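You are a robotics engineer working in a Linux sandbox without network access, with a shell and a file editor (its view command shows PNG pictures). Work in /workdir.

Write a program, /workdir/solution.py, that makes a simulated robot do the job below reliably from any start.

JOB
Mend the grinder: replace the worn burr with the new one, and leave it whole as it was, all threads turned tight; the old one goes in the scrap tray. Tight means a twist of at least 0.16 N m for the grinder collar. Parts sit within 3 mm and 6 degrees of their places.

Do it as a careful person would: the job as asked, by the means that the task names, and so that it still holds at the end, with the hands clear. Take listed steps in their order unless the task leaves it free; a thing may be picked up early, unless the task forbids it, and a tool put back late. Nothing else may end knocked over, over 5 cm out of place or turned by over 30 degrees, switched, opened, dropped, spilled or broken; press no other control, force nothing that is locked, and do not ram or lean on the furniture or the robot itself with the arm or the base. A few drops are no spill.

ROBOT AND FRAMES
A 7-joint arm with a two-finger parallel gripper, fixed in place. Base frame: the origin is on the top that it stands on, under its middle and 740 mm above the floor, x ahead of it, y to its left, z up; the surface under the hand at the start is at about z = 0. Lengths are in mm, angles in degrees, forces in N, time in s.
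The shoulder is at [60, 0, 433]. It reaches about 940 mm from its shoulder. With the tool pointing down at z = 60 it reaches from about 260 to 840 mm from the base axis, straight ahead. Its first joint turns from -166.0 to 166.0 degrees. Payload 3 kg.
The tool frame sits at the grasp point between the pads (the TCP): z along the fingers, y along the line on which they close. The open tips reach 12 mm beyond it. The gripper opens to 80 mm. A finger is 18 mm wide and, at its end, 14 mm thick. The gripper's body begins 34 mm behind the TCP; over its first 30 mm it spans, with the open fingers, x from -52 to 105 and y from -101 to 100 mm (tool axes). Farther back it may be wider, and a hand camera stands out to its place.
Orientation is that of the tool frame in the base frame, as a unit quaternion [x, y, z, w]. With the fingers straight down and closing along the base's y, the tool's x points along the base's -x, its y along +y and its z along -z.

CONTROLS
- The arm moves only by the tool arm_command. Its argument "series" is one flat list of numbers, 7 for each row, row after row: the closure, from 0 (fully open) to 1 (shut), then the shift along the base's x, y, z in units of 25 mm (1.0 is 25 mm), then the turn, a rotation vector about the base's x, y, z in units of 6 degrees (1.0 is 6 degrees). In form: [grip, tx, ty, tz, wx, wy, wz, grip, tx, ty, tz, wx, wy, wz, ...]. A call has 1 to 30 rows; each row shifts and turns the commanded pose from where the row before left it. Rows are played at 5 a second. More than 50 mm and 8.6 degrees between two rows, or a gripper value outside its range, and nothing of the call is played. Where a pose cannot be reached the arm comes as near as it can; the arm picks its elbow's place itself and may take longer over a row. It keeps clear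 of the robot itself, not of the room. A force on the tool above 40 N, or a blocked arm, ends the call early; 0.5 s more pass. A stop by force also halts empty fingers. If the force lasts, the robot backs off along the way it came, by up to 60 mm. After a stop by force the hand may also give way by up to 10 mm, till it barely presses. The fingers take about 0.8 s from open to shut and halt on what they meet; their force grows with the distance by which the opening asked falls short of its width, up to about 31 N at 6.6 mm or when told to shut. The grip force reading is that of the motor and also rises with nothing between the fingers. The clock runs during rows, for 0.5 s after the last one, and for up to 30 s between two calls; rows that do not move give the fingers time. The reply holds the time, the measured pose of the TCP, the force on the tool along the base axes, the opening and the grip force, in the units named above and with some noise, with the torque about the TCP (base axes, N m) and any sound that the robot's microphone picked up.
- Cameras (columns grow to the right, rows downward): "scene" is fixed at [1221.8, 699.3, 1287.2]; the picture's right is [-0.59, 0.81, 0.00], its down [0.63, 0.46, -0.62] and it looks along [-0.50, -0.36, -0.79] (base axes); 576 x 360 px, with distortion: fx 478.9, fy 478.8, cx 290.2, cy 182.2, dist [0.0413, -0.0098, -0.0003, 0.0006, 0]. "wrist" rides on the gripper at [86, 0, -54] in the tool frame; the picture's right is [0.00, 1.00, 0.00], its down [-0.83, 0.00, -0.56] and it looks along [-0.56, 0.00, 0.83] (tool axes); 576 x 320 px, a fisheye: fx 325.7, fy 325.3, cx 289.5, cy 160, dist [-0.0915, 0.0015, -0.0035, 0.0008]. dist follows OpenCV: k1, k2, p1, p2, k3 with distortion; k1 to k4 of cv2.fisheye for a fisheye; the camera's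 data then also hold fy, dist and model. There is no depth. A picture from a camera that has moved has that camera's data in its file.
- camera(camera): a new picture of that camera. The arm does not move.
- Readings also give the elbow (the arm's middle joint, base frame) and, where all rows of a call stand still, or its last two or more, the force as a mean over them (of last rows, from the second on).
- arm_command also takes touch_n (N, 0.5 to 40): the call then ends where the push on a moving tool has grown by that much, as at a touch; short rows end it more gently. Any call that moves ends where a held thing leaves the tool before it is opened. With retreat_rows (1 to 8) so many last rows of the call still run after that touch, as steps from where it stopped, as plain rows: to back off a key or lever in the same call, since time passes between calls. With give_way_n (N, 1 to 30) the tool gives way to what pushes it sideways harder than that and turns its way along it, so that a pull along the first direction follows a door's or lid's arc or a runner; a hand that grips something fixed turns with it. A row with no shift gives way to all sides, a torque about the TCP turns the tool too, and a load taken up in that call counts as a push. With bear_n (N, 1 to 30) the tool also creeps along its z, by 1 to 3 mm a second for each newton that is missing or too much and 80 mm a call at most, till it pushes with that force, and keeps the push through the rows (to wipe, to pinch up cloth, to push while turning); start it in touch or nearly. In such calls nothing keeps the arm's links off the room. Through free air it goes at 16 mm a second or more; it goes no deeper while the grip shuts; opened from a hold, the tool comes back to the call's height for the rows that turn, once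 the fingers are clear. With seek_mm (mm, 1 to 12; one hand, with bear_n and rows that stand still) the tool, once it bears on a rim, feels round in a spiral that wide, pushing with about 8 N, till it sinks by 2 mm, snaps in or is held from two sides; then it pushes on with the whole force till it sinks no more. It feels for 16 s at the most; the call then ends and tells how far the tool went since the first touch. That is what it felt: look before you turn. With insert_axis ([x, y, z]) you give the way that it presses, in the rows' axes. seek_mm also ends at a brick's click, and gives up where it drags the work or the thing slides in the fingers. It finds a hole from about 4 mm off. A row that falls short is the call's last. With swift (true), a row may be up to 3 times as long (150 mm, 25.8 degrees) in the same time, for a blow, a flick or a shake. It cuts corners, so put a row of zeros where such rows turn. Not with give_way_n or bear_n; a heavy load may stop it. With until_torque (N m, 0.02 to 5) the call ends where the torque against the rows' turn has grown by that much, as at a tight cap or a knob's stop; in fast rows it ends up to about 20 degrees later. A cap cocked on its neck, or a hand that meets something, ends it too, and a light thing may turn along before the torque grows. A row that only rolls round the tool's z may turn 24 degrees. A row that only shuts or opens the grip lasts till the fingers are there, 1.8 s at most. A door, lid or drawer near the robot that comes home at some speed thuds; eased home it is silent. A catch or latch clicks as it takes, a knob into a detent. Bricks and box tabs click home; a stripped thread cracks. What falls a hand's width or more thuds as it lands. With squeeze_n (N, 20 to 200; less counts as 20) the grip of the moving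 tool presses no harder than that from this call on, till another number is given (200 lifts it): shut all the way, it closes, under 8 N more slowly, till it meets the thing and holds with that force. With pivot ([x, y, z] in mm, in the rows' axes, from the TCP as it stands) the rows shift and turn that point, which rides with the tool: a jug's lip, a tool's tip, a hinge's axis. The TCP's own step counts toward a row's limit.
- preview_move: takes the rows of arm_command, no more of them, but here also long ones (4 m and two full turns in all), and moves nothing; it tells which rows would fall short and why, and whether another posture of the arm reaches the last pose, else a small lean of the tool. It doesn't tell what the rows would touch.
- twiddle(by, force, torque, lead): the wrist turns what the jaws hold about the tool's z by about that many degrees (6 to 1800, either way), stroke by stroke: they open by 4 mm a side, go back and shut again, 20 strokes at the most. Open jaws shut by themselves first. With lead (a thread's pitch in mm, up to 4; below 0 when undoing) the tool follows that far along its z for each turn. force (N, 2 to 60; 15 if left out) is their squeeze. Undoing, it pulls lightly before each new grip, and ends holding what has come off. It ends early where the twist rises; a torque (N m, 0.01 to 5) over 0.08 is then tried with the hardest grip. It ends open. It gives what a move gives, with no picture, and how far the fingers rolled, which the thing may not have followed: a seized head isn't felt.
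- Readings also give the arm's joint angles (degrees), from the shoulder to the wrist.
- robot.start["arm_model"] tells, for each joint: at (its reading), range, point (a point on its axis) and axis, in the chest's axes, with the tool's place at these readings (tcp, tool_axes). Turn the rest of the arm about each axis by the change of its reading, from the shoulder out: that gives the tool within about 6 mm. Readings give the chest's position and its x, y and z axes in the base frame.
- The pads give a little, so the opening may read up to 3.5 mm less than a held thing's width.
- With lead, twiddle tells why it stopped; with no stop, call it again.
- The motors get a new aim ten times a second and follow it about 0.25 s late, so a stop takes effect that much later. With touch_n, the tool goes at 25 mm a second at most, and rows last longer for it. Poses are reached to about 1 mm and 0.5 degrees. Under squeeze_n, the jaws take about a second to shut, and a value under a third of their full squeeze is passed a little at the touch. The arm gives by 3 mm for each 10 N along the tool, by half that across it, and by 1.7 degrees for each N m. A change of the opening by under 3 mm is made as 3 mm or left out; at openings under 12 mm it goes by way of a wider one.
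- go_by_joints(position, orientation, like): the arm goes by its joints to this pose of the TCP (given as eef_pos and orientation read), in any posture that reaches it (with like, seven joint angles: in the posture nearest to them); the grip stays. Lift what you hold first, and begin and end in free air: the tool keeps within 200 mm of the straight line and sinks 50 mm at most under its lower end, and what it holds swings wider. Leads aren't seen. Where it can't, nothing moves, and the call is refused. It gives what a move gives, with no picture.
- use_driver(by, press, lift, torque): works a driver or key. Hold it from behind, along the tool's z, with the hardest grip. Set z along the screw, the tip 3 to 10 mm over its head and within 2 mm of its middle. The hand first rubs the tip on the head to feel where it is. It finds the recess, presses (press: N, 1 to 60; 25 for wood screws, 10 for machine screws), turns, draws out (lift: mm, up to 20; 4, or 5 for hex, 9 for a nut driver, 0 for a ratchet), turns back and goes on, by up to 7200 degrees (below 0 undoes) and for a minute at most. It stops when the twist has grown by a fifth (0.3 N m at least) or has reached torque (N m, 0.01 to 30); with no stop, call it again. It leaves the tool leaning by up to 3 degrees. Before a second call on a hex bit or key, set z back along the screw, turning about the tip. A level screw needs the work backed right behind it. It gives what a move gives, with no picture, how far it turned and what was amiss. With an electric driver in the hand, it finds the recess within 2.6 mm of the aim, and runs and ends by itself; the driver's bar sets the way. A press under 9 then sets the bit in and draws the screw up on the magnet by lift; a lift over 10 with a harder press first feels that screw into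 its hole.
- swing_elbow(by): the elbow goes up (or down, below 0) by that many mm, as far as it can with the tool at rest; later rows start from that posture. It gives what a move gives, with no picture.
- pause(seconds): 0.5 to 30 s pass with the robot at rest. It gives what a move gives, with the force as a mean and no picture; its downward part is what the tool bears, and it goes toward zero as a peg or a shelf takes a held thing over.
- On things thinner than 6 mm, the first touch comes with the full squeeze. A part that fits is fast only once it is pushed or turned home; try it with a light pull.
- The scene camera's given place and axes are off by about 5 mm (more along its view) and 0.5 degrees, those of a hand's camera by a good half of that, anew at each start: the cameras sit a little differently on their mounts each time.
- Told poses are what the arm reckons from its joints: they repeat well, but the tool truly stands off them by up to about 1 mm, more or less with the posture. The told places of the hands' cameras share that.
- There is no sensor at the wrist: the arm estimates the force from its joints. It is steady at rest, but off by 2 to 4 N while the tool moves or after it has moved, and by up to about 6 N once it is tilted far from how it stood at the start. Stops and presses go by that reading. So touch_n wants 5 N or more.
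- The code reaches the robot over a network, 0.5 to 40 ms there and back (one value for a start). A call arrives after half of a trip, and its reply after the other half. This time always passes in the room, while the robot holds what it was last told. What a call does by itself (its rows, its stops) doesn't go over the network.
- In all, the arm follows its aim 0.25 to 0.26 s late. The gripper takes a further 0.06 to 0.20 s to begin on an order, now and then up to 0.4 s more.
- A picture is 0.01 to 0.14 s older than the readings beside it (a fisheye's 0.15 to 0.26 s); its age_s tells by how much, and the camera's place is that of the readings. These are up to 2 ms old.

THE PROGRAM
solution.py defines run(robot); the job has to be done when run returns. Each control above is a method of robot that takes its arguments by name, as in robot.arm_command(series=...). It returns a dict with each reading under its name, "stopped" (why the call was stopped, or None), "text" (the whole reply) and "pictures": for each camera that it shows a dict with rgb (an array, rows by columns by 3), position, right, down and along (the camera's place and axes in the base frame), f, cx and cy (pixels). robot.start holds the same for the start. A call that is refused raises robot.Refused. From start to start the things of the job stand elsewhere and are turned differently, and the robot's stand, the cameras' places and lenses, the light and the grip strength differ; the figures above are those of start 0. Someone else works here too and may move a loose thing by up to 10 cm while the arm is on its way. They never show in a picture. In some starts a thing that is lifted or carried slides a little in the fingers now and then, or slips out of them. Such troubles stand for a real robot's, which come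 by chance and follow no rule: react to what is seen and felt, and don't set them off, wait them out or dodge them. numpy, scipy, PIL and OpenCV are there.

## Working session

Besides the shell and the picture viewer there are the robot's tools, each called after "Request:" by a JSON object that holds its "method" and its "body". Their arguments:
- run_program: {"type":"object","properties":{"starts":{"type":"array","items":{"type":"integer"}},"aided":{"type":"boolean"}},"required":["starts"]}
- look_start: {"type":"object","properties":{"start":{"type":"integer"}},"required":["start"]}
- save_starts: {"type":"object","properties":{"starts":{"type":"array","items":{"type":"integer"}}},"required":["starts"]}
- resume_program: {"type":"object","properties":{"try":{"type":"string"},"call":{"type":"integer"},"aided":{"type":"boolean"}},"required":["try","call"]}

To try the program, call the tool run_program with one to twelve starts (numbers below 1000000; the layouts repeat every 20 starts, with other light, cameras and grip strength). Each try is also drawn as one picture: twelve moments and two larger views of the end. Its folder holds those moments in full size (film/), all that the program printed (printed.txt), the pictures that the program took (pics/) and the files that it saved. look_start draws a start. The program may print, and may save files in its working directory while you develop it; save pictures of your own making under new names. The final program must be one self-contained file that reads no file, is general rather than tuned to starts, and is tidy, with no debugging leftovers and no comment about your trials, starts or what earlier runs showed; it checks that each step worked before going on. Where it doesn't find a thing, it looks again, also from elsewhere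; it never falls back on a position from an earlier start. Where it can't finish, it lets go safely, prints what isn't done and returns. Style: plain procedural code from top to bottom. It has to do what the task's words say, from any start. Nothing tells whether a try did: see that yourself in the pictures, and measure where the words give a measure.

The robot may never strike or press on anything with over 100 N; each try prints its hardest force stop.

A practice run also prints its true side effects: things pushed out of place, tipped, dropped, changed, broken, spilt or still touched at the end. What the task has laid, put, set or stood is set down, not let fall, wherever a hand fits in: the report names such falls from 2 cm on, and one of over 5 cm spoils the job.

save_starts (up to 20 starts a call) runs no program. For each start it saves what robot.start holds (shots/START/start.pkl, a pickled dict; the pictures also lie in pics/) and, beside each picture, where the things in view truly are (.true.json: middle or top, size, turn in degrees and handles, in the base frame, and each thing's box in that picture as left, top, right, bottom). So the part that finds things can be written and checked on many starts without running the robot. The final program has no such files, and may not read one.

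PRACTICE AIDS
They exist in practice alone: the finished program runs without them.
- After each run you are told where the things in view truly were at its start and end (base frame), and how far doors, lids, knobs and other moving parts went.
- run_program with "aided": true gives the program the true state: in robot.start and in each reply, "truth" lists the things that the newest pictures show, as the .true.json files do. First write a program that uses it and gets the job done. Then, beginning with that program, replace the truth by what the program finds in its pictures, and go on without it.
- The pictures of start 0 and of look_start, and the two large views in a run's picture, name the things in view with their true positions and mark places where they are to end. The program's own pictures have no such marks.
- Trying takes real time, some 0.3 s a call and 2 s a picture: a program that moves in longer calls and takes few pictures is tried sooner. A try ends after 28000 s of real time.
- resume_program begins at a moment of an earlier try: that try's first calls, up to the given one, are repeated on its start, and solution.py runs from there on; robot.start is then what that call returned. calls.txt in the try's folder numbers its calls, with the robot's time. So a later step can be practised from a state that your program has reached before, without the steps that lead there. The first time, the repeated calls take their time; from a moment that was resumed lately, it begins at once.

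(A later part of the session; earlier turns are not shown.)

```bash
cd /workdir/dev; sed -n 420,830p main.py
```

```text
            scores += sample(found, (onto_level(pic, middle + shifts, patch[2]) - patch)[:, :2] / 2 + 24, 0) / len(points)
        guesses.append((scores.max(), foot + shifts[scores.argmax()], axis))
    return [guess[1:] for guess in sorted(guesses, key=lambda guess: -guess[0])[:5]]


def calibrate(pics, foot):
    """Finds the error of the hand camera's mount from views of the lid, and returns the lid's place."""
    def misses(x):
        found = [((project(pic, rim + [*x[6:], foot[2]], x[:6]) - uv) * normal).sum(1) * weight for pic, rim, uv, normal, weight in views]
        return np.concatenate([*found, x[:3] / 2, x[3:6] / 0.2])

    for _ in range(2):
        views = []
        for pic in pics:
            fit = best_fit([fit_part([pic], 'lid', foot + shift, UP, (6, 6, 4, 0, 0, 0), (12, 8, 5, 3, 2)) for shift in (0, *circle(4, 0, 3))])
            if fit['match'] > 0.5:
                axes, eye = part_frame(pic, fit['foot'], UP)
                local, tangents, corners = outline('lid', eye)
                rim, tangents = local[corners >= 0] @ axes, tangents[corners >= 0] @ axes
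                uv, normal, weight, _ = find_edges(pic, rim + fit['foot'], tangents, 2)
                miss = np.linalg.norm(project(pic, rim + fit['foot']) - uv, axis=1)
                views.append((pic, rim, uv, normal, np.sqrt(weight / (1 + 4 * miss ** 2))))
        if len(views) < len(pics) - 2:
            raise Setback('the lid was not seen in enough views')
        x = least_squares(misses, [*state['mount'], *foot[:2]]).x
        state['mount'], foot = x[:6], np.array([*x[6:], foot[2]])
    return foot


def guess_grinder(pic):
    """Places where a red box shows under a dark neck and a round dark lid, the likeliest first."""
    grid = plane_grid(SHOULDER, 800, 0, 10)
    red = share(pic, is_red(pic), grid[..., None, :] + np.vstack([circle(45, z, 12) for z in (40, 65, 90)]))
    lid = share(pic, is_dark(pic), grid[..., None, :] + np.vstack([circle(36, 235), circle(15, 235, 6), circle(15, 140, 6)]))
    beside = share(pic, is_dark(pic), grid[..., None, :] + circle(64, 235))
    score = np.minimum(red / 0.3, 1) * lid ** 2 * (1 - 0.7 * beside)
    peaks = (score == ndimage.maximum_filter(score, 15)) & (score > 0.05)
    return list(grid[peaks][np.argsort(-score[peaks])][:3])


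def find_tray(pic, near, half):
    """The yellow tray's middle, points along its walls and the share of it that shows, or None."""
    grid = plane_grid(near, half, 20, 2)
    yellow = np.uint8(sample(np.float32(is_yellow(pic)), project(pic, grid), 0) > 0.5)
    labels, count = ndimage.label(ndimage.binary_opening(yellow, iterations=2))
    if not count:
        return None
    points = grid[labels == 1 + np.argmax(np.bincount(labels.ravel())[1:])]
    box = cv2.minAreaRect(np.float32(points[:, :2]))
    corners, shown = cv2.boxPoints(box), np.prod(box[1]) / (140 * 120)
    walls = np.linspace(corners, np.roll(corners, 1, 0), 20).reshape(-1, 2)
    return dict(middle=np.array([*box[0], TRAY_FLOOR]), walls=walls, shown=shown) if 0.15 < shown < 1.8 else None


# ---------------------------------------------------------------- the arm

def arm_chain(joints):
    """For rows of joint angles: points on the joints' axes and the TCP; the joints' axes and the tool's."""
    model = state['arm']
    points = np.tile(np.vstack([model['point'], model['tcp']]) + SHOULDER * UP, (len(joints), 1, 1))
    axes = np.tile(np.vstack([model['axis'], model['tool_axes']]), (len(joints), 1, 1))
    for i in range(7):
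        turn = Rotation.from_rotvec(axes[:, i] * (model['at'][i] - joints[:, i, None]), degrees=True).as_matrix()
        points[:, i + 1:] = points[:, i, None] + (points[:, i + 1:] - points[:, i, None]) @ turn
        axes[:, i + 1:] = axes[:, i + 1:] @ turn
    return points, axes


def solve_joints(poses):
    """Joint angles for the poses, with the elbow up and the arm little twisted; and whether the arm gets there."""
    joints = [0, 35, 0, 125, 0, 35, 0] + azimuth(poses)[:, None] * [1, 0, 0, 0, 0, 0, 1] - poses[:, 3:4] * np.eye(7)[6]
    wanted = orientation(poses)
    for pull in np.geomspace(1e-1, 1e-5, 16):
        points, axes = arm_chain(joints)
        turn = wanted * Rotation.from_matrix(axes[:, 7:])
        miss = np.hstack([(poses[:, :3] - points[:, 7]) / 5, turn.as_rotvec(degrees=True)])
        slopes = np.concatenate([np.cross(axes[:, :7], points[:, 7:] - points[:, :7]) * np.pi / 900, axes[:, :7]], 2)
        normal = slopes @ slopes.transpose(0, 2, 1) + pull * np.diag(TWISTS + 0.1)
        step = np.linalg.solve(normal, slopes @ miss[..., None] - (pull * TWISTS * joints)[..., None])[..., 0]
        joints = joints + step / np.maximum(np.abs(step).max(1, keepdims=True) / 20, 1)
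    low, high = np.transpose(state['arm']['range'])
    return joints, (np.abs(miss).max(1) < 0.5) & ((joints > low + 3) & (joints < high - 3)).all(1)


def within_reach(poses):
    """The poses, moved away from the robot or towards it as far as the elbow needs; and their joint angles."""
    poses = poses.copy()
    for _ in range(20):
        joints = solve_joints(poses)[0]
        push = 10.0 * (joints[:, 3] > 171) - 20.0 * (joints[:, 3] < 32)
        if not push.any():
            break
        poses[:, :3] += push[:, None] * outward(poses)
    return poses, joints


def wrist_bend(joints):
    """How far the wrist is bent in the arm's plane. Near zero, any sideways move would twist the forearm right round."""
    return joints[..., 5] * np.cos(np.radians(joints[..., 4]))


# ---------------------------------------------------------------- the room round the hand

def grinder_centre():
    return state['where']['seat']['foot'] * FLAT


def in_grinder(place):
    return apart(place['foot'], grinder_centre()) < 40 and place['foot'][2] > 95


def map_bench(pics):
    """Maps the bench: a cell is no higher than the lowest point over it behind which a camera sees wood.

    The far rim of the bench counts as high, since a wall may stand there.
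    """
    centre = grinder_centre()
    grid = plane_grid(centre, 640, 0, 10)
    heights = np.full(grid.shape[:2], 300.0)
    for pic in pics:
        clear = cv2.erode(np.float32(is_wood(pic) | is_yellow(pic)), np.ones((2, 2)))
        for z in (0, 15, 30, 50, 70, 90, 110, 130, 160, 190, 220, 260):
            heights[(sample(clear, project(pic, grid + z * UP), 0) > 0.9) & (heights > z)] = z
    hull = cv2.convexHull(np.argwhere(ndimage.binary_opening(heights == 0, iterations=3))[:, ::-1].astype(np.int32))
    bench = cv2.fillConvexPoly(np.zeros(heights.shape, np.uint8), hull, 1) > 0
    heights[~ndimage.binary_erosion(bench, iterations=2)] = 0
    heights[apart(grid, state['where']['new burr']['foot']) < 40] = 0
    grinder = apart(grid, centre) < 135
    heights[grinder] = np.minimum(heights[grinder], 110)
    plate = (np.abs(grid[..., :2] - [-18, 40]) < [188, 191]).all(-1)
    heights[plate] = 100
    heights[apart(grid, SHOULDER) < 85] = 300
    inland = 10 * ndimage.distance_transform_edt(bench)
    far_rim = (apart(grid, centre) > 470) & (inland < 170) & ~plate
    heights[far_rim] = 300
    state.update(grid=grid, heights=heights, inland=inland)


def obstacle_heights(without):
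    grid, heights = state['grid'], state['heights'].copy()
    columns, rows = np.clip(np.round((state['tray']['walls'] - grid[0, 0, :2]) / 10).astype(int), 0, len(grid) - 1).T
    heights[rows, columns] = np.maximum(heights[rows, columns], 28)
    for radius, top in ((60, GRINDER_TOP), (26, 119)):
        under = apart(grid, grinder_centre()) < radius
        heights[under] = np.maximum(heights[under], top)
    for name, place in state['where'].items():
        if name not in (without, state['held'], 'seat'):
            radius, height = size(name)
            middle = place['foot'] + place['axis'] * height / 2
            upright, sideways = abs(place['axis'][2]), np.linalg.norm(place['axis'][:2])
            under = apart(grid, middle) < radius + 3 + height / 4 * sideways
            heights[under] = np.maximum(heights[under], middle[2] + upright * height / 2 + radius * sideways)
    return heights


def distance_field(without=None):
    """Distances to the mapped things, below zero inside them."""
    solid = obstacle_heights(without)[..., None] > 10 * np.arange(46) + 3
    return np.where(solid, 4 - 10 * ndimage.distance_transform_edt(solid), 10 * ndimage.distance_transform_edt(~solid) - 6)


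def hand_spheres(opening):
    """Spheres [x, y, z, radius] in the tool's frame that cover the hand, its camera and what it holds."""
    spheres = [(*point, 0) for point in HAND_BODY]
    spheres += [(0, side * (opening / 2 + out), z, 10) for side in (-1, 1) for out, z in ((7, 2), (22, -22))]
    spheres += [(0, 0, z, 55) for z in (-130, -200)]
    if state['held']:
        foot, axis = state['in_hand']
        turn = turn_between(UP, axis)
        for r, z in PARTS[state['held']]['profile']:
            spheres += [(*point, 0) for point in turn.apply(circle(r, z, 8)) + foot]
    return np.array(spheres, float)


def clearances(field, poses, joints, opening):
    """For each pose, the distances from the mapped things to the spheres of the hand, wrist and forearm."""
    spheres = hand_spheres(opening)
    hand = spheres[:, :3] @ orientation(poses).as_matrix().transpose(0, 2, 1)
    points, axes = arm_chain(joints)
    arm = points[:, 5, None] - points[:, 7, None] + ARM_SPHERES[:, :2] @ axes[:, 4:6]
    leeway = [arm @ Rotation.from_rotvec(turn * axes[:, 6], degrees=True).as_matrix() for turn in (-15, 15)]
    cells = (poses[:, None, :3] + np.hstack([hand, *leeway]) - state['grid'][0, 0])[..., [1, 0, 2]] / 10
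    distances = ndimage.map_coordinates(field, np.moveaxis(cells, -1, 0), order=1, mode='nearest')
    return distances - np.r_[spheres[:, 3], ARM_SPHERES[:, 2], ARM_SPHERES[:, 2]]


# ---------------------------------------------------------------- moving

def measured_pose():
    reply = state['reply']
    point = np.array(reply['eef_pos'], float)
    return make_pose(point, Rotation.from_quat(reply['orientation']), azimuth(point) - reply['joint angles'][6])


def held_place():
    pose = measured_pose()
    foot, axis = state['in_hand']
    return pose[:3] + orientation(pose).apply(foot), orientation(pose).apply(axis)


def record_grip(foot, axis):
    pose = measured_pose()
    state['in_hand'] = orientation(pose).inv().apply([foot - pose[:3], axis])


def is_held_aslant():
    return lean(-state['in_hand'][1]) > 6


def lose_part():
    name, foot = state['held'], held_place()[0]
    landing = dict(foot=foot, axis=UP, fell=True)
    landing['foot'] = grinder_centre() + resting_height(name) * UP if in_grinder(landing) else foot * FLAT
    state['where'][name].update(landing)
    state['held'] = None
    raise Setback(f'the {name} slipped out of the fingers')


def note(reply):
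    """Keeps the readings, and raises a setback if the held part has left the fingers."""
    state['reply'] = reply
    if state['held'] and reply['opening'] < max(PARTS[state['held']]['width'] - 8, 0.5):
        lose_part()
    return reply


def rows_through(waypoints, step, turn):
    poses = [measured_pose()]
    for pose in waypoints:
        change = pose - poses[-1]
        count = int(np.ceil(max(np.linalg.norm(change[:3]) / step, np.abs(change[3:]).sum() / turn, 1)))
        poses += list(np.linspace(poses[-1], pose, count + 1)[1:])
    poses = np.array(poses)
    turns = (orientation(poses[1:]) * orientation(poses[:-1]).inv()).as_rotvec(degrees=True)
    return np.column_stack([np.full(len(turns), state['closure']), np.diff(poses[:, :3], axis=0) / 25, turns / 6])


def move(robot, *waypoints, step=25, turn=8, rest=0, **limits):
    """Moves the tool straight through the waypoints; tells whether it got there without a stop."""
    rows = rows_through(waypoints + waypoints[-1:] * rest, step, turn)
    for first in range(0, len(rows), 30):
        reply = note(robot.arm_command(series=rows[first:first + 30].ravel().tolist(), **limits))
        if reply['stopped'] or 'out of reach' in reply['text']:
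            return False
    return True


def rise(robot, by, **limits):
    return move(robot, shifted(measured_pose(), by * UP), **limits)


def back_off(robot, by):
    return move(robot, within_reach(backed(measured_pose(), by)[None])[0][0], step=8)


def set_opening(robot, opening):
    state['closure'] = 1 - opening / 80
    return note(robot.arm_command(series=[state['closure'], 0, 0, 0, 0, 0, 0]))['opening']


def room_at(field, poses, joints):
    """The least distance from the mapped things at each pose, with the fingers as they are or are about to be."""
    return clearances(field, poses, joints, max(state['reply']['opening'], 80 * (1 - state['closure']))).min(1)


def route(goal, room):
    """Waypoints round the robot's base to over the goal, and whether there is room to go down from there freely.

    They are raised wherever something is in the way or the wrist is too straight.
    """
    ends = np.array([measured_pose(), goal])
    count = int(max(apart(*ends) / 25, np.abs(ends[0] - ends[1])[3:].max() / 8)) + 2
    poses = np.linspace(*ends, count)
    bearing, radius = np.radians(np.linspace(*azimuth(ends), count)), np.linspace(*apart(ends, SHOULDER), count)
    poses[:, :2] = SHOULDER[:2] + np.stack([radius * np.cos(bearing), radius * np.sin(bearing)], 1)
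    sideways = np.ptp(azimuth(ends)) > 3 or np.ptp(orientation(ends).apply(UP), axis=0).max() > 0.06
    poses, joints = within_reach(poses)
    if 'grid' not in state:
        return poses, True
    field = distance_field()
    at_ends = room_at(field, ends, joints[[0, -1]])
    margin = np.minimum(room, (np.maximum(at_ends, 12) - 3 + 0.5 * apart(poses[:, None], ends)).min(1))
    for _ in range(40):
        low = (poses[:, 2] < ROUTE_HEIGHT) & ((room_at(field, poses, joints) < margin) | sideways & (wrist_bend(joints) < 15))
        if not low.any():
            break
        heights = poses[:, 2] + 12 * low
        poses[:, 2] = np.minimum(np.maximum.accumulate(heights), np.maximum.accumulate(heights[::-1])[::-1])
        poses, joints = within_reach(poses)
    return poses, at_ends[1] > 15


def straighten(robot):
    """Brings the elbow back into the arm's plane, out of which it drifts on the way round the base. The tool stays."""
    pose, drifted = measured_pose(), np.array(state['reply']['joint angles'])
    straight = solve_joints(pose[None])[0][0]
    steps = int(np.abs((straight - drifted) * TWISTS).max() + 14) // 20
    if wrist_bend(straight) > 12 and wrist_bend(drifted) > 0:
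        for like in np.linspace(drifted, straight, steps + 1)[1:]:
            try:
                note(robot.go_by_joints(position=pose[:3].tolist(), orientation=orientation(pose).as_quat().tolist(), like=like.tolist()))
            except robot.Refused:
                return


def travel(robot, goal):
    """Takes the tool to the goal over all that is in the way; after a stop, once more, higher and by feel."""
    briskly, by_feel = dict(step=20 if state['held'] else 25), dict(step=5, touch_n=12)
    for room, limits in ((25, briskly), (120, by_feel)):
        waypoints, free = route(goal, room)
        for leg in np.array_split(waypoints, 1 + np.ptp(azimuth(waypoints)) // 35):
            if not move(robot, *leg, **limits):
                break
            straighten(robot)
        else:
            if move(robot, goal, rest=1, **(limits if free else by_feel)):
                return
            if not free:
                break
        back_off(robot, 50)
    raise Setback('the hand did not get through')


def pose_costs(name, poses):
    """What speaks against each pose for handling a part: want of reach or room, a twisted arm, or an earlier failure."""
    joints, reached = solve_joints(poses)
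    lowest = (poses[:, None, 2] + orientation(poses).as_matrix()[:, 2] @ HAND_BODY.T).min(1)
    costs = np.where(reached & solve_joints(poses + HOVER * np.eye(6)[2])[1] & (lowest > 5), 0, np.inf)
    room = clearances(distance_field(name), poses, joints, PARTS[name]['open'])
    for wanted, weight in ((15, 1.5), (50, 0.2)):
        costs += weight * np.linalg.norm(np.maximum(wanted - room, 0), 4, axis=1)
    costs += np.abs(joints[:, 4]) * np.where(joints[:, 5] > 20, 0.1, 1.5)
    for failed in state['failed']:
        turn = np.degrees((orientation(poses) * orientation(failed).inv()).magnitude())
        costs += 30 * np.exp(-(apart(poses, failed) / 70) ** 2 - (turn / 30) ** 2)
    return costs


def choose_pose(name, poses, costs):
    """The number of the best pose for handling a part, given further costs of each."""
    costs = costs + pose_costs(name, poses)
    if np.isinf(costs).all():
        raise Setback(f'the place of the {name} is out of reach')
    state['chosen'] = poses[np.argmin(costs)]
    return np.argmin(costs)


def take_picture(robot, camera='wrist'):
    return prepare(robot.camera(camera=camera)['pictures'][camera], state['reply'])


def look_from(robot, pose):
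    state['closure'] = 1 if state['held'] else 0
    travel(robot, within_reach(pose[None])[0][0])
    return take_picture(robot)


def overview_pose(point, height, turn):
    """A pose with the fingers down that has the point in view, as far as the arm comfortably gets there."""
    yaw = azimuth(point) + turn
    over = point + orientation([0, 0, 0, yaw, 0, 0]).apply([40, 0, 0])
    place = SHOULDER * FLAT + outward(over) * np.clip(apart(over, SHOULDER), 330, 680) + height * UP
    return np.array([*place, yaw, 0, 0])


# ---------------------------------------------------------------- getting to know the bench

def find_grinder(robot):
    """Looks for the lid from above, where the scene camera suggests it and round the hand's own place."""
    here = measured_pose()[:3] * FLAT
    for turn in (-75, 5, 90, 170):
        for guess in guess_grinder(take_picture(robot, 'scene')) + [here]:
            pic = look_from(robot, overview_pose(guess, SURVEY_HEIGHT, turn))
            lid = find_upright(pic, 'lid', guess * FLAT + PARTS['lid']['home'] * UP, 300)
            if lid:
                return lid['foot']
    raise Stuck('the grinder was not found')


def survey(robot):
    """Finds the grinder, the tray and the new burr, maps the bench and calibrates the hand's camera."""
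    state['mount'] = np.zeros(6)
    rise(robot, SURVEY_HEIGHT - measured_pose()[2])
    lid = find_grinder(robot)
    wide = [look_from(robot, overview_pose(lid, SURVEY_HEIGHT, turn)) for turn in (-75, 5, 90, 170)]
    lid = calibrate(wide, lid)
    near = [look_from(robot, np.array([*lid[:2], height, azimuth(lid) + turn, 0, 0]))
            for height, turn in ((320, 135), (320, -45), (320, 45), (272, 45))]
    lid = calibrate(wide + near, lid)
    if fit_part(near[-1:], 'lid', lid)['match'] < 0.5:
        raise Setback('the views of the grinder do not agree')
    state['yaw'] = azimuth(lid) + 45
    state['where'] = {name: dict(foot=lid * FLAT + part['home'] * UP, axis=UP, yaw=state['yaw'], fell=False)
                      for name, part in PARTS.items()}
    pics = wide + [take_picture(robot, 'scene')]
    burrs, trays = [], []
    for aside in (None, *circle(150, 0, 4)):
        if aside is not None:
            rise(robot, SURVEY_HEIGHT - measured_pose()[2])
            wide = [look_from(robot, overview_pose(lid + aside, SURVEY_HEIGHT, turn)) for turn in (-45, 135)]
        burrs += filter(None, [find_upright(pic, 'new burr', lid * FLAT, 460) for pic in wide])
        trays += filter(None, [find_tray(pic, lid, 600) for pic in wide])
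        if burrs and trays:
            state['where']['new burr'].update(best_fit(burrs))
            state['tray'] = min(trays, key=lambda tray: abs(tray['shown'] - 1.1))
            return map_bench(pics)
    raise Stuck('the scrap tray was not found' if burrs else 'the new burr was not found')


# ---------------------------------------------------------------- finding a part again
```

```bash
cd /workdir/dev; sed -n 830,1240p main.py
```

```text
def resting_height(name):
    """The height at which a part comes to rest when it is put into the grinder."""
    return PARTS[name]['home'] + (THREAD_LENGTH if name == 'collar' else 0)


def plausible(name, fit):
    """Whether a fit is borne by the grinder, the tray or the bench, and is not at the place of another part."""
    foot = fit['foot']
    if apart(foot, grinder_centre()) < 25:
        return foot[2] > PARTS[name]['home'] - 4
    if foot[2] > 40:
        return apart(foot, grinder_centre()) < 100
    if foot[2] == TRAY_FLOOR and apart(foot, state['tray']['middle']) > 80:
        return False
    return foot[2] > -3 and all(apart(foot, place['foot']) > 25 for other, place in state['where'].items()
                                if other != name and not in_grinder(place))


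def find_in_grinder(pic, name, half):
    """The part at its height in the grinder, unless it clearly sits higher up; or None."""
    place = state['where'][name]
    fit = best_fit([find_upright(pic, name, place['foot'] * FLAT + z * UP, half) for z in {PARTS[name]['home'], resting_height(name)}])
    free = find_leaning(pic, name, (fit or place)['foot'], (fit or place)['axis'])
    if free and (not fit or free['foot'][2] > fit['foot'][2] + 1.8 and free['match'] > fit['match'] + 0.04):
        return free
    return fit


def sightings(pic, name, half):
    """Lists of fits of a part, for one way in which it may rest after the other, the likeliest first."""
    place = state['where'][name]
    spot = place['foot'] * FLAT
    if in_grinder(place):
        for span in (20, half):
            yield [find_in_grinder(pic, name, span)]
    if name != 'seat':
        for span in (20, half):
            yield [find_upright(pic, name, spot + z * UP, span) for z in (0, TRAY_FLOOR)]
        if lean(place['axis']) > 3:
            yield [best_fit([find_leaning(pic, name, place['foot'], place['axis'])], 0.58)]
        if name == 'hopper':
            yield [find_lying(pic, spot, half)]
        yield [find_upright(pic, name, spot + GRINDER_TOP * UP, half)]
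        yield [best_fit([find_leaning(pic, name, foot, UP)], 0.7) for foot in likely_places(pic, name, spot + 6 * UP, half)[:2]]


def recognise(pic, name, half):
    """The part in a picture, within half of where it is expected, or None."""
    for fits in sightings(pic, name, half):
        fit = best_fit([fit for fit in fits if fit and plausible(name, fit)])
        if fit:
            return fit
    return None


def search(robot, name):
    """Looks for a part from higher up and from several sides."""
    foot = state['where'][name]['foot']
    for point, height in ((foot, foot[2] + 260), (grinder_centre(), SURVEY_HEIGHT)):
        for turn in (90, 5, -75, 170):
            found = recognise(look_from(robot, overview_pose(point, min(height, SURVEY_HEIGHT), turn)), name, height)
            if found:
                return found
    raise Stuck(f'the {name} was not found')


def hand_choices(place, pitches):
    """Yaws and pitches that the hand may take at a part on the bench, and what speaks against each."""
    yaws, pitches = np.reshape(np.meshgrid([place['yaw'], *azimuth(place['foot']) + np.arange(-105, 196, 15)], pitches), (2, -1))
    turns = np.abs(yaws - place['yaw'])
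    return yaws, pitches, 3 * (turns > 0) + 0.03 * turns + 14 * (pitches != 0) + 0.5 * np.abs(pitches)


def choose_grasp(name):
    """The best pose for taking a part. On the bench the hand may turn, and lean where it cannot stand straight."""
    part, place, poses = PARTS[name], state['where'][name], []
    yaws, pitches, costs = ([state['yaw']], [0], 0) if in_grinder(place) else hand_choices(place, (0, 12, -12, 24, -24, 36, -36))
    for yaw, pitch in zip(yaws, pitches):
        turn = turn_between(UP, place['axis']) * orientation([0, 0, 0, yaw, pitch, 0])
        point = place['foot'] + place['axis'] * (part['hold'] + 0.11 * abs(pitch)) + turn.apply([0, part['side'], 0])
        poses.append(make_pose(point, turn, yaw))
    return poses[choose_pose(name, np.array(poses), costs)]


def stand_up(robot):
    """Tips the lying hopper back onto its foot by pushing the top of its rim with the shut fingers."""
    place = state['where']['hopper']
    foot, ahead = place['foot'] * FLAT, unit(place['axis'] * FLAT)
    place.update(foot=foot - 10 * ahead, axis=UP)
    yaws, pitches, costs = hand_choices(place, (0, 12, -12, 24, -24))
    paths = np.array([[[*foot + x * ahead + z * UP, yaw, pitch, 0] for x, z in STAND_UP_PATH] for yaw, pitch in zip(yaws, pitches)])
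    costs += pose_costs('hopper', paths[:, -1]) + 12 * np.abs(np.sin(np.radians(yaws - heading(ahead))))
    path = paths[choose_pose('hopper', paths[:, 0], costs)]
    state['closure'] = 1
    travel(robot, backed(path[0], HOVER))
    if not move(robot, *path, step=4, touch_n=7):
        raise Setback('the hand met something at the lying hopper')
    back_off(robot, HOVER)


def locate(robot, name):
    """Finds a part from close above and returns its place. A hopper that has tipped over is stood up first."""
    place = state['where'][name]
    for _ in range(5):
        expected = place['foot']
        pic = look_from(robot, backed(choose_grasp(name), 72))
        place.update(recognise(pic, name, 130) or search(robot, name))
        if name == 'hopper' and lean(place['axis']) > 50:
            stand_up(robot)
        elif np.linalg.norm(place['foot'] - expected) < 12:
            return place
    raise Setback(f'the {name} was not seen clearly')


def locate_in_grinder(robot, name):
    """Finds a part that sits in the grinder; the rest of the grinder has moved along with it."""
    others = [place for other, place in state['where'].items() if other != name and in_grinder(place)]
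    before = state['where'][name]['foot']
    shift = (locate(robot, name)['foot'] - before) * FLAT
    for place in others:
        place['foot'] = place['foot'] + shift


def is_seated(name, height):
    place, support = state['where'][name], state['where'][PARTS[name]['over']]
    return abs(place['foot'][2] - height) < 2.5 and lean(place['axis']) < 4 and apart(place['foot'], support['foot']) < 3


# ---------------------------------------------------------------- taking and leaving a part

def close_on(robot, name, pose):
    """Goes down round the part and grips it."""
    part = PARTS[name]
    state['closure'] = 1 - part['open'] / 80
    travel(robot, backed(pose, 32))
    if not move(robot, backed(pose, 32), pose, step=4, touch_n=7) and np.linalg.norm(measured_pose()[:3] - pose[:3]) > 3:
        raise Setback(f'the fingers met something beside the {name}')
    if not max(part['width'] - 4, 0.5) < set_opening(robot, 0) < part['width'] + 4:
        set_opening(robot, part['open'])
        raise Setback(f'the fingers did not close on the {name}')


def unscrew(robot, pose):
    """Turns the collar back stroke by stroke, pulling lightly, until it lifts off its thread."""
    stroke = 160
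    start = pose + [0, 0, 2, -stroke / 2, 0, 0]
    for _ in range(10):
        set_opening(robot, 80)
        move(robot, start, rest=1)
        move(robot, start, rest=1)
        set_opening(robot, 0)
        record_grip(pose[:3] * FLAT + (resting_height('collar') - 0.5) * UP, UP)
        if not move(robot, measured_pose() + [0, 0, stroke / 360 * THREAD_PITCH + 1, stroke, 0, 0]):
            break
        if rise(robot, 8, step=1.5, touch_n=8):
            state['screwed'] = False
            return
    set_opening(robot, 80)
    raise Setback('the collar did not come off its thread')


def pick_up(robot, name):
    place = state['where'][name]
    if in_grinder(place) and not place['fell']:
        locate_in_grinder(robot, name)
    else:
        locate(robot, name)
    pose = choose_grasp(name)
    close_on(robot, name, pose)
    record_grip(place['foot'], place['axis'])
    if name == 'collar' and state['screwed']:
        unscrew(robot, pose)
    state['in_hand'][:, 1] = -PARTS[name]['side'], 0
    state['held'] = name
    for force in (12, 25):
        if rise(robot, 22, step=4, touch_n=force):
            rise(robot, HOVER - 22, step=8)
            return
    state['held'] = None
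    set_opening(robot, PARTS[name]['open'])
    raise Setback(f'the {name} did not come free')


def check_grip(robot):
    """Measures in a picture how the part sits in the fingers. Seen end on, a shift shows, but not a slide along it or a turn."""
    name, pic = state['held'], take_picture(robot)
    foot, axis = held_place()
    fit = fit_part([pic], name, foot, axis, (1.5, 0.7, 0, 0, 0, 0), (5, 3, 2), pic['tool'])
    if abs(unit(camera_frame(pic)[0] - pic['tcp']) @ axis) < 0.86:
        starts = [(pic['tool'] @ [x, 0, z], Rotation.from_rotvec(pic['tool'][:, 1] * turn, degrees=True))
                  for x, z in ((0, 0), (0, 5), (0, 10), (0, 15), (-5, 4), (5, 4)) for turn in (0, -9, 9, -18, 18)]
        slid = best_fit([fit_part([pic], name, pic['tcp'] + shift + turn.apply(foot - pic['tcp']), turn.apply(axis),
                                  (3, 0.7, 3, 0.7, 5, 0), (8, 5, 3, 2), pic['tool']) for shift, turn in starts])
        if slid['match'] > fit['match'] + 0.08:
            fit = slid
    if fit['match'] > 0.5:
        record_grip(fit['foot'], fit['axis'])


def resting_poses(feet, yaws):
    """The poses of the tool that stand the held part on the feet."""
    foot, axis = state['in_hand']
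    poses = make_pose(np.zeros(3), turn_between(DOWN.apply(axis), UP) * DOWN, 0) + np.array(yaws)[..., None] * np.eye(6)[3]
    poses[..., :3] = feet - orientation(poses).apply(foot)
    return poses


def set_down(robot, foot, yaw, shifts, leeway):
    """Lowers the held part onto foot, trying the small shifts until it is borne at most leeway too high, and lets go."""
    name = state['held']
    for shift in shifts:
        travel(robot, resting_poses(foot + HOVER * UP, yaw))
        check_grip(robot)
        pose = resting_poses(foot + shift, yaw)
        above = shifted(pose, 18 * UP)
        if move(robot, shifted(pose, HOVER * UP), above, step=4, rest=2, touch_n=7):
            if move(robot, above, shifted(pose, -(6 + leeway) * UP), step=2, touch_n=6) or not state['reply']['stopped']:
                break
            if measured_pose()[2] < pose[2] + leeway:
                state['where'][name].update(foot=foot, axis=UP, yaw=yaw, fell=False)
                state['held'] = None
                set_opening(robot, PARTS[name]['open'])
                back_off(robot, 30)
                return
        rise(robot, pose[2] + HOVER - measured_pose()[2], step=6)
    raise Setback(f'the {name} did not go down into its place')


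def choose_spot(feet, costs):
    """Of the given feet, the best for setting down the held part and taking it again with a straight hand; and the yaw there."""
    turns = np.arange(-90, 181, 30)
    yaws = (azimuth(feet)[:, None] + turns).ravel()
    feet, costs = np.repeat(feet, len(turns), 0), np.repeat(costs, len(turns)) + 0.03 * np.abs(yaws - state['yaw'])
    poses = resting_poses(feet, yaws)
    if is_held_aslant():
        costs += pose_costs(state['held'], poses * [1, 1, 1, 1, 0, 0])
    best = choose_pose(state['held'], poses, costs)
    return feet[best], yaws[best]


def park(robot):
    """Sets the held part down on a bare spot, out of the way of the other things."""
    name, grid, tray = state['held'], state['grid'], state['tray']['middle']
    radius, height = size(name)
    bare = 10 * ndimage.distance_transform_edt((obstacle_heights(name) == 0) & (apart(grid, tray) > 70))
    distance, reach = apart(grid, grinder_centre()), apart(grid, SHOULDER)
    fit = (bare > radius + 15) & (state['inland'] > radius + 45) & (distance > radius + 110) & (distance < 350) & (reach > 330) & (reach < 740)
    fit[::2] = fit[:, ::2] = False
    if not fit.any():
        raise Stuck(f'there is no room to put the {name} down')
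    feet = grid[fit]
    costs = 0.03 * distance[fit] + 0.2 * np.maximum(radius + 80 - state['inland'][fit], 0) + 0.1 * np.maximum(420 - reach[fit], 0)
    for other in (tray, *(place['foot'] for other, place in state['where'].items() if other != name)):
        costs += 0.2 * np.maximum((200 if height > 60 else 130) - apart(feet, other), 0)
    if is_held_aslant():
        costs += 0.5 * np.maximum(130 - bare[fit], 0)
    set_down(robot, *choose_spot(feet, costs), np.zeros((2, 3)), 8)


# ---------------------------------------------------------------- the steps of the job

def stands_on_bench(place):
    return abs(place['foot'][2]) < 3 and lean(place['axis']) < 6


def put_aside(robot, name):
    place = state['where'][name]
    if not state['held']:
        if place['fell'] and stands_on_bench(locate(robot, name)):
            return
        pick_up(robot, name)
    park(robot)
    if not stands_on_bench(locate(robot, name)):
        raise Setback(f'the {name} does not stand on the bench')


def locate_tray(robot):
    """Finds the tray from above and returns its middle."""
    for height, turn in ((190, 45), (190, 135), (300, -45), (300, 90), (SURVEY_HEIGHT, 5), (SURVEY_HEIGHT, 170)):
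        near = state['tray']['middle']
        found = find_tray(look_from(robot, overview_pose(near, height, turn)), near, 300)
        if found:
            state['tray'] = found
            if found['shown'] > 0.8:
                return found['middle']
    raise Setback('the scrap tray was not seen')


def scrap(robot, name):
    if not state['held']:
        pick_up(robot, name)
    shifts = np.vstack([np.zeros(3), circle(12, 0, 6)])
    set_down(robot, *choose_spot(locate_tray(robot) + shifts, apart(shifts, shifts[0])), np.zeros((2, 3)), 8)
    foot = locate(robot, name)['foot']
    pic = take_picture(robot)
    if share(pic, is_yellow(pic), foot + circle(30, 0, 40)) < 0.4:
        raise Setback(f'the {name} is not in the tray')


def build_in(robot, name):
    place, over = state['where'][name], PARTS[name]['over']
    if state['held']:
        park(robot)
    elif in_grinder(place):
        locate(robot, name)
        if is_seated(name, resting_height(name)):
            return
        if in_grinder(place):
            put_aside(robot, name)
    locate_in_grinder(robot, over)
    pick_up(robot, name)
    for _ in range(2):
        if is_held_aslant():
            park(robot)
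            pick_up(robot, name)
    foot = state['where'][over]['foot'] * FLAT + resting_height(name) * UP
    set_down(robot, foot, state['yaw'], np.vstack([np.zeros((2, 3)), circle(1.3, 0, 5)]), 2.2)
    locate(robot, name)
    if not is_seated(name, resting_height(name)):
        raise Setback(f'the {name} does not sit right')


def feels_tight(robot):
    """Turns the collar on in small steps and tells whether it then bears the tightening torque at rest."""
    set_opening(robot, 0)
    slack = note(robot.pause(seconds=0.5))['ft_torque'][2]
    for _ in range(40):
        move(robot, measured_pose() - [0, 0, 0, 0.5, 0, 0], rest=2)
        if state['reply']['ft_torque'][2] - slack > TIGHT_TORQUE:
            return True
    return False


def tighten(robot, name):
    place = state['where'][name]
    locate_in_grinder(robot, name)
    close_on(robot, name, shifted(choose_grasp(name), -2 * UP))
    state['screwed'] = True
    for _ in range(4):
        if 'twist' in note(robot.twiddle(by=1400, force=30, lead=THREAD_PITCH, torque=TIGHT_TORQUE))['text']:
            break
    set_opening(robot, 80)
    place['foot'] = place['foot'] * FLAT + PARTS[name]['home'] * UP
    move(robot, choose_grasp(name), rest=2)
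    tight = feels_tight(robot)
    set_opening(robot, 80)
    back_off(robot, 30)
    locate_in_grinder(robot, name)
    if not tight or not is_seated(name, PARTS[name]['home']):
        raise Setback(f'the {name} is not tight')


def persist(robot, step, *names):
    """Repeats a step after each setback, avoiding the poses that have led to one."""
    state.update(failed=[], chosen=None)
    for _ in range(10):
        try:
            return step(robot, *names)
        except Setback as setback:
            reason = str(setback)
            print(f'{reason}; trying again')
            if state['chosen'] is not None:
                state['failed'].append(state['chosen'])
            try:
                back_off(robot, 30)
            except Setback:
                pass
    raise Stuck(reason)


def let_go(robot):
    """Sets down what the hand still holds, on a bare spot if it can, else on whatever lies under it."""
    try:
        persist(robot, park)
    except Stuck:
        name, state['held'] = state['held'], None
        upright = within_reach(measured_pose()[None] * [1, 1, 1, 1, 0, 0])[0][0]
        move(robot, upright, upright * [1, 1, 0, 1, 1, 1], step=4, touch_n=6)
        if name and state['reply']['stopped']:
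            set_opening(robot, PARTS[name]['open'])


def run(robot):
    state.clear()
    state.update(reply=robot.start, arm=robot.start['arm_model'], wood={}, held=None, closure=0, screwed=True)
    steps = [('put the lid aside', put_aside, 'lid'),
             ('put the hopper aside', put_aside, 'hopper'),
             ('unscrew the collar', put_aside, 'collar'),
             ('put the ring aside', put_aside, 'ring'),
             ('scrap the worn burr', scrap, 'worn burr'),
             ('put in the new burr', build_in, 'new burr'),
             ('put back the ring', build_in, 'ring'),
             ('put back the collar', build_in, 'collar'),
             ('tighten the collar', tighten, 'collar'),
             ('put back the hopper', build_in, 'hopper'),
             ('put back the lid', build_in, 'lid')]
    try:
        persist(robot, survey)
        while steps:
            persist(robot, *steps[0][1:])
            steps.pop(0)
        print('The grinder is mended.')
    except (Stuck, robot.Refused) as reason:
        print(f'Giving up: {reason}. Not done:', ', '.join(step[0] for step in steps))
        if state['held']:
            let_go(robot)
    state['held'] = None
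    back_off(robot, 100)
```

```bash
cd /workdir/dev; cat shim.py; echo ------; cat t51.py; echo -----; cat t52.py; echo -----; cat off.py; echo ----; cat drop.py; echo ----; cat collect.py; echo; cat ed.py
```

```text
# ======== development logging ========
import pickle, time, traceback, functools
np.set_printoptions(precision=1, suppress=True, linewidth=200)
LOG = dict(pics=[], truth={}, calls=0)
NAMES = {'lid': 'hopper lid', 'hopper': 'bean hopper', 'collar': 'grinder collar', 'ring': 'pressure ring', 'worn burr': 'worn burr', 'new burr': 'new burr'}
USUAL = ('time','eef_pos','orientation','contact_force','ft_torque','opening','finger_force','joint angles','elbow','chest position','chest axes',"joints allow a turn about the tool's z of",'mean force','hardest press of base, trunk or arm so far','stops so far')
import builtins
LINES = []
def log(*a): LINES.append(' '.join(str(x) for x in a))
def print(*a): builtins.print(T(), *[str(x)[:90] if 'Traceback' not in str(x) else x for x in a]); log(T(), '!!!', *a)
def T(): return '[%d %.0fs]' % (LOG['calls'], state['reply']['time'])
def true_of(name):
    t = LOG['truth'].get(NAMES.get(name))
    return '' if not t else 'TRUE %s z%s tilt %s' % (t['centre'][:2], t['foot_top_z'], t['tilt'])
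class Spy:
    def __init__(self, robot): self.robot = robot; self.start = robot.start; self.Refused = robot.Refused
    def __getattr__(self, key):
        def call(**kw):
            before = state['reply']['joint angles']
            try: r = getattr(self.robot, key)(**kw)
            except self.Refused as e:
                log('   ', T(), key, 'REFUSED', e); raise
            if key == 'go_by_joints' and max(abs(before[2]), abs(before[4]), abs(r['joint angles'][2])) > 22: log('   ', T(), 'straighten', np.round(before), np.round(r['joint angles']))
            LOG['calls'] += 1
            if key == 'camera': LOG['truth'] = {t['name']: t for t in r.get('truth', []) if 'centre' in t}
            elif key != 'preview_move':
                extra = [l[:150] for l in r['text'].split('\n') if l.split(':')[0] not in USUAL and l.strip()]
                extra = [l for l in extra if 'changed by as much as was asked' not in l]
                if extra: log('   ', T(), key, r['eef_pos'], 'op', r['opening'], 'F', r['contact_force'], extra)
            return r
        return call
def wrap(name, after):
    inner = globals()[name]
    def outer(*a, **k):
        r = inner(*a, **k); after(r, *a, **k); return r
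    globals()[name] = outer
def fmt(f): return 'None' if not f else '%s lean %s m %.2f' % (f['foot'], np.degrees(f['axis'][:2]), f.get('match', -1))
def _pic(pic, robot, camera='wrist'):
    LOG['pics'].append(({k: v for k, v in pic.items() if k not in ('light', 'tint')}, {k: v for k, v in state['reply'].items() if k not in ('pictures', 'truth', 'text')},
                        dict(call=LOG['calls'], truth=LOG['truth'], held=state['held'], in_hand=state.get('in_hand'), where={k: dict(v) for k, v in state.get('where', {}).items()})))
wrap('take_picture', _pic)
wrap('recognise', lambda r, pic, name, half: log(T(), 'pic', len(LOG['pics']) - 1, 'see', name, fmt(r), true_of(name)))
wrap('survey', lambda r, robot: log(T(), 'survey mount', state['mount'], 'G', grinder_centre(), 'tray', state['tray']['middle'], 'burr', fmt(state['where']['new burr']), state['reply']['joint angles']))
wrap('close_on', lambda r, robot, name, pose: log(T(), 'grip', name, pose, 'err', measured_pose() - pose, 'op', state['reply']['opening'], 'j', np.round(state['reply']['joint angles'])))
_check = check_grip
def check_grip(robot):
    before = state['in_hand'].copy(); _check(robot)
    log(T(), 'pic', len(LOG['pics']) - 1, 'held', state['held'], state['in_hand'][0], np.degrees(state['in_hand'][1][:2]), 'change', state['in_hand'][0] - before[0], 'at', held_place()[0], true_of(state['held']))
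_move = move
def move(robot, *w, **k):
    r = _move(robot, *w, **k)
    if k.get('touch_n') == 6: log(T(), '   down', r, measured_pose()[:3] - w[0][:3] + 18 * UP, 'F', state['reply']['contact_force'], w[-1], np.round(state['reply']['joint angles']))
    elif not r: log(T(), '   stop', k, measured_pose() - w[-1])
    return r
wrap('feels_tight', lambda r, robot: log(T(), 'tight', r, state['reply']['ft_torque'], measured_pose()[3] - state['yaw']))
wrap('stand_up', lambda r, robot: log(T(), 'stood up', state['chosen'], np.round(state['reply']['joint angles'])))
wrap('find_tray', lambda r, pic, near, half: half == 300 and log(T(), 'tray', r and (r['middle'], r['shown'])))
_run = run
def run(robot):
    t = time.time()
    try:
        _run(Spy(robot))
    except Exception:
        print(traceback.format_exc())
    print('real %.0f s, cpu %.0f' % (time.time() - t, time.process_time()))
    open('log.txt', 'w').write('\n'.join(LINES) + '\n')
    pickle.dump((LOG['pics'], {k: v for k, v in state.items() if k != 'reply'}), open('log.pkl', 'wb'))
------
from off import *
from t44 import crop
S=pickle.load(open('samples.pkl','rb'))
for run,name,i,spot,c in (('032_start90','collar',19,[644,150,0],[606,140,29]),('032_start110','collar',43,[538,345,0],[599,326,39]),('032_start97','worn burr',25,[46,331,0],[15,264,25])):
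    P=load(run); S.append(dict(run=run,name=name,spot=np.array(spot,float),truth=dict(centre=c,tilt=-2),pics=P[i:i+4],state={k:state[k] for k in ('wood','mount','tray','arm','grid','heights','inland','yaw')}))
def use(s): state.update(s['state']); return [at(s['pics'],k)[0] for k in range(4)]
def work(k):
    s=S[k]; pics=use(s); name=s['name']; t=time.time(); out=[]
    for n,patch in enumerate(likely_patches(pics,name,s['spot']+min(size(name)[1]/2+5,40)*UP,260)[:5]):
        fits=[fit_part(pics,name,foot,axis,(4,4,4,8,8,8),(8,5,3,2,2)) for foot,axis in likely_poses(pics,name,patch,0)]
        f=best_fit(fits); f['rank']=[g is f for g in fits].index(True); f['patch']=n; f['at']=patch; f['all']=fits; out.append(f)
    return out,time.time()-t
if __name__=='__main__':
    cv2.setNumThreads(1)
    from multiprocessing import Pool
    with Pool(2) as p: R=p.map(work,range(len(S)),1)
    pickle.dump(R,open('r51.pkl','wb'))
-----
from t51 import *
R=pickle.load(open('r51.pkl','rb')); ims=[]
for k,(s,(out,t)) in enumerate(zip(S,R)):
    pics=use(s); name=s['name']
    def colour(f):
        pts=f['foot']+np.vstack([circle(.9*r,z,12) for r,z in PARTS[name]['profile']])@part_frame(pics[0],f['foot'],f['axis'])[0]
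        v=np.array([sample(np.float32(has_colour(name,p['tint'])),project(p,pts)) for p in pics]); return np.nanmean(v)
    out=sorted(out,key=lambda f:-f['match']); f=out[0]; m=middle_of(name,f); tr=s['truth']
    print(k,name[:6],'m%.2f c%.2f p%d r%d tilt %.0f low %.0f'%(f['match'],colour(f),f['patch'],f['rank'],lean(f['axis']),f['foot'][2]-depth(name,f['axis'])),'T%d e%.0f'%(tr['tilt'],np.linalg.norm(m-tr['centre'])) if tr['tilt']!=-1 else '', '| next', ' '.join('%.2f/%.1f'%(g['match'],colour(g)) for g in out[1:2]))
    best=max(pics,key=lambda p:-np.abs(project(p,m)-[288,160]).max())
    im=draw(best,name,f['foot'],f['axis'],px=150,pad=10); cv2.putText(im,str(k),(2,12),0,.45,(255,255,0),1); ims.append(im)
sheet(ims,10); print(np.mean([t for _,t in R]))
-----
import pickle,sys,glob,time
from main import *
import main
np.set_printoptions(precision=1, suppress=True, linewidth=200)
def load(run):
    P,S=pickle.load(open(glob.glob(f'../runs/{run}/log.pkl')[0],'rb')); state.update(S); state['wood']={}; state['arm']=pickle.load(open('../shots/0/start.pkl','rb'))['arm_model']; prepare(*P[0][:2]); prepare(*P[1][:2]); return P
def at(P,i):
    p,r,x=P[i]; state.update(reply=r,held=x['held'],in_hand=x['in_hand'],where={k:dict(v) for k,v in x['where'].items()}); return prepare(p,r),x
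def draw(pic,name,foot,axis=UP,px=400,pad=15):
    axes,eye=part_frame(pic,foot,axis); P,T,tag=outline(name,eye); W=P@axes+foot; uv=project(pic,W); hid=behind_fingers(pic,W)
    c=(uv.min(0)+uv.max(0))/2; h=(uv.max(0)-uv.min(0)).max()/2+pad; scale=px/2/h
    M=np.array([[-scale,0,px/2+c[0]*scale],[0,-scale,px/2+c[1]*scale]])
    im=cv2.warpAffine((255*(pic['rgb'][:,:,::-1]/255.)**0.7).astype(np.uint8),M,(px,px),flags=cv2.INTER_CUBIC)
    for p,hh in zip(uv@M[:,:2].T+M[:,2],hid): cv2.circle(im,(int(p[0]*8),int(p[1]*8)),8,(0,0,255) if hh else (0,255,0),-1,cv2.LINE_AA,3)
    return im
def sheet(ims,cols,f='/workdir/pics/m1.png'):
    ims=list(ims)
    while len(ims)%cols: ims.append(ims[0]*0)
    cv2.imwrite(f,np.vstack([np.hstack(ims[i:i+cols]) for i in range(0,len(ims),cols)]))
def mapimg(h=None,marks=()):
    h=state['heights'] if h is None else h
    im=cv2.applyColorMap(np.uint8(np.clip(h/300*255,0,255)),cv2.COLORMAP_JET); im[(h==0)]=(200,200,200); im[(state['inland']==0)&(h==0)]=(90,90,90)
    im=cv2.resize(im,None,fx=3,fy=3,interpolation=cv2.INTER_NEAREST); o=state['grid'][0,0]
    px=lambda p:(int((p[0]-o[0])*.3+1),int((p[1]-o[1])*.3+1))
    for r in (300,720): cv2.circle(im,px(SHOULDER),int(r*.3),(0,0,0),1)
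    for p,r,c in marks: cv2.circle(im,px(p),int(r*.3),c,1)
    return im[::-1].copy()
----


# ======== staged drops (development only) ========
RNG = np.random.default_rng()
def staged_drop(robot, tilts, near=None):
    """Carries the held part to a random spot, turns the hand and lets go; returns the spot."""
    name, grid = state['held'], state['grid']
    bare = 10 * ndimage.distance_transform_edt(obstacle_heights(name) == 0)
    reach = apart(grid, SHOULDER)
    ok = (bare > (45 if near is None else near)) & (state['inland'] > 110) & (reach > 380) & (reach < 680) & (apart(grid, grinder_centre()) < 380)
    if near is not None: ok &= bare < near + 40
    spots, field = grid[ok], distance_field()
    for k in range(400):
        spot = spots[RNG.integers(len(spots))]
        tilt = RNG.uniform(*tilts) * (1 - max(k - 250, 0) / 300)
        start = np.array([*spot[:2], 170, azimuth(spot) + RNG.uniform(-50, 50), 0, 0])
        end = start + [0, 0, RNG.uniform(-75, -40), 0, tilt, 0]
        turned = end + [0, 0, 170 - end[2], 0, 0, 0]
        path = np.vstack([np.linspace(start, turned, 8), end])
        j, good = solve_joints(path)
        if good.all() and wrist_bend(j).min() > 12 and clearances(field, path, j, 80).min() > 15:
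            break
    else:
        log('no staging pose'); return None
    travel(robot, start)
    rows = lambda a, b, n: [state['closure'], *(b - a)[:3] / 25 / n, *(orientation(a + (b - a) / n) * orientation(a).inv()).as_rotvec(degrees=True) / 6] * n
    robot.arm_command(series=rows(start, turned, 24)); robot.arm_command(series=rows(turned, end, 6))
    log(T(), 'staged drop', name, 'tilt %.0f' % tilt, spot)
    state['closure'] = 0
    robot.arm_command(series=[0, 0, 0, 0, 0, 0, 0] * 4)
    robot.arm_command(series=rows(end, turned, 4)); state['reply'] = robot.arm_command(series=rows(turned, start, 20))
    return spot
----
def _run(robot):
    state.clear()
    state.update(reply=robot.start, arm=robot.start['arm_model'], wood={}, held=None, closure=0, screwed=True)
    persist(robot, survey)
    def sample_views(robot, name):
        if not state['held']: pick_up(robot, name)
        if is_held_aslant(): park(robot); pick_up(robot, name)
        spot = staged_drop(robot, (70, 135) if name != 'lid' else (20, 100), near=RNG.choice([None, None, 10]))
        if spot is None: return park(robot)
        state['held'] = None
        state['where'][name].update(foot=spot, axis=UP)
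        first = len(LOG['pics'])
        for turn in (90, 5, -75, 170):
            look_from(robot, overview_pose(spot, 260, turn))
            t = LOG['truth'].get(NAMES[name])
            if t: seen = t; state['where'][name]['foot'] = np.array([*t['centre'][:2], 0.])
        look_from(robot, overview_pose(state['where'][name]['foot'], 130, 45))
        log(T(), 'SAMPLE', name, first, spot, true_of(name))
    for step in [(sample_views, 'new burr'), (put_aside, 'lid'), (put_aside, 'hopper'), (sample_views, 'collar'), (sample_views, 'ring'), (sample_views, 'worn burr'), (sample_views, 'hopper'), (sample_views, 'lid')]:
        try: persist(robot, *step)
        except Stuck as e: print('stuck', e); break

import re
class Ed:
    def __init__(self, f='main.py'): self.f=f; self.s=open(f).read()
    def fn(self, name, new):
        m=re.search(r'^def %s\(.*?(?=\n\n\n|\Z)'%name, self.s, re.S|re.M); assert m, name
        end=m.end()+(3 if not new else 0)
        self.s=self.s[:m.start()]+new.strip('\n')+self.s[end:]
    def rep(self, a, b, n=1):
        assert self.s.count(a)>=1, a
        assert n==0 or self.s.count(a)==n, (a, self.s.count(a))
        self.s=self.s.replace(a,b)
    def save(self): open(self.f,'w').write(self.s.rstrip('\n')+'\n')
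```

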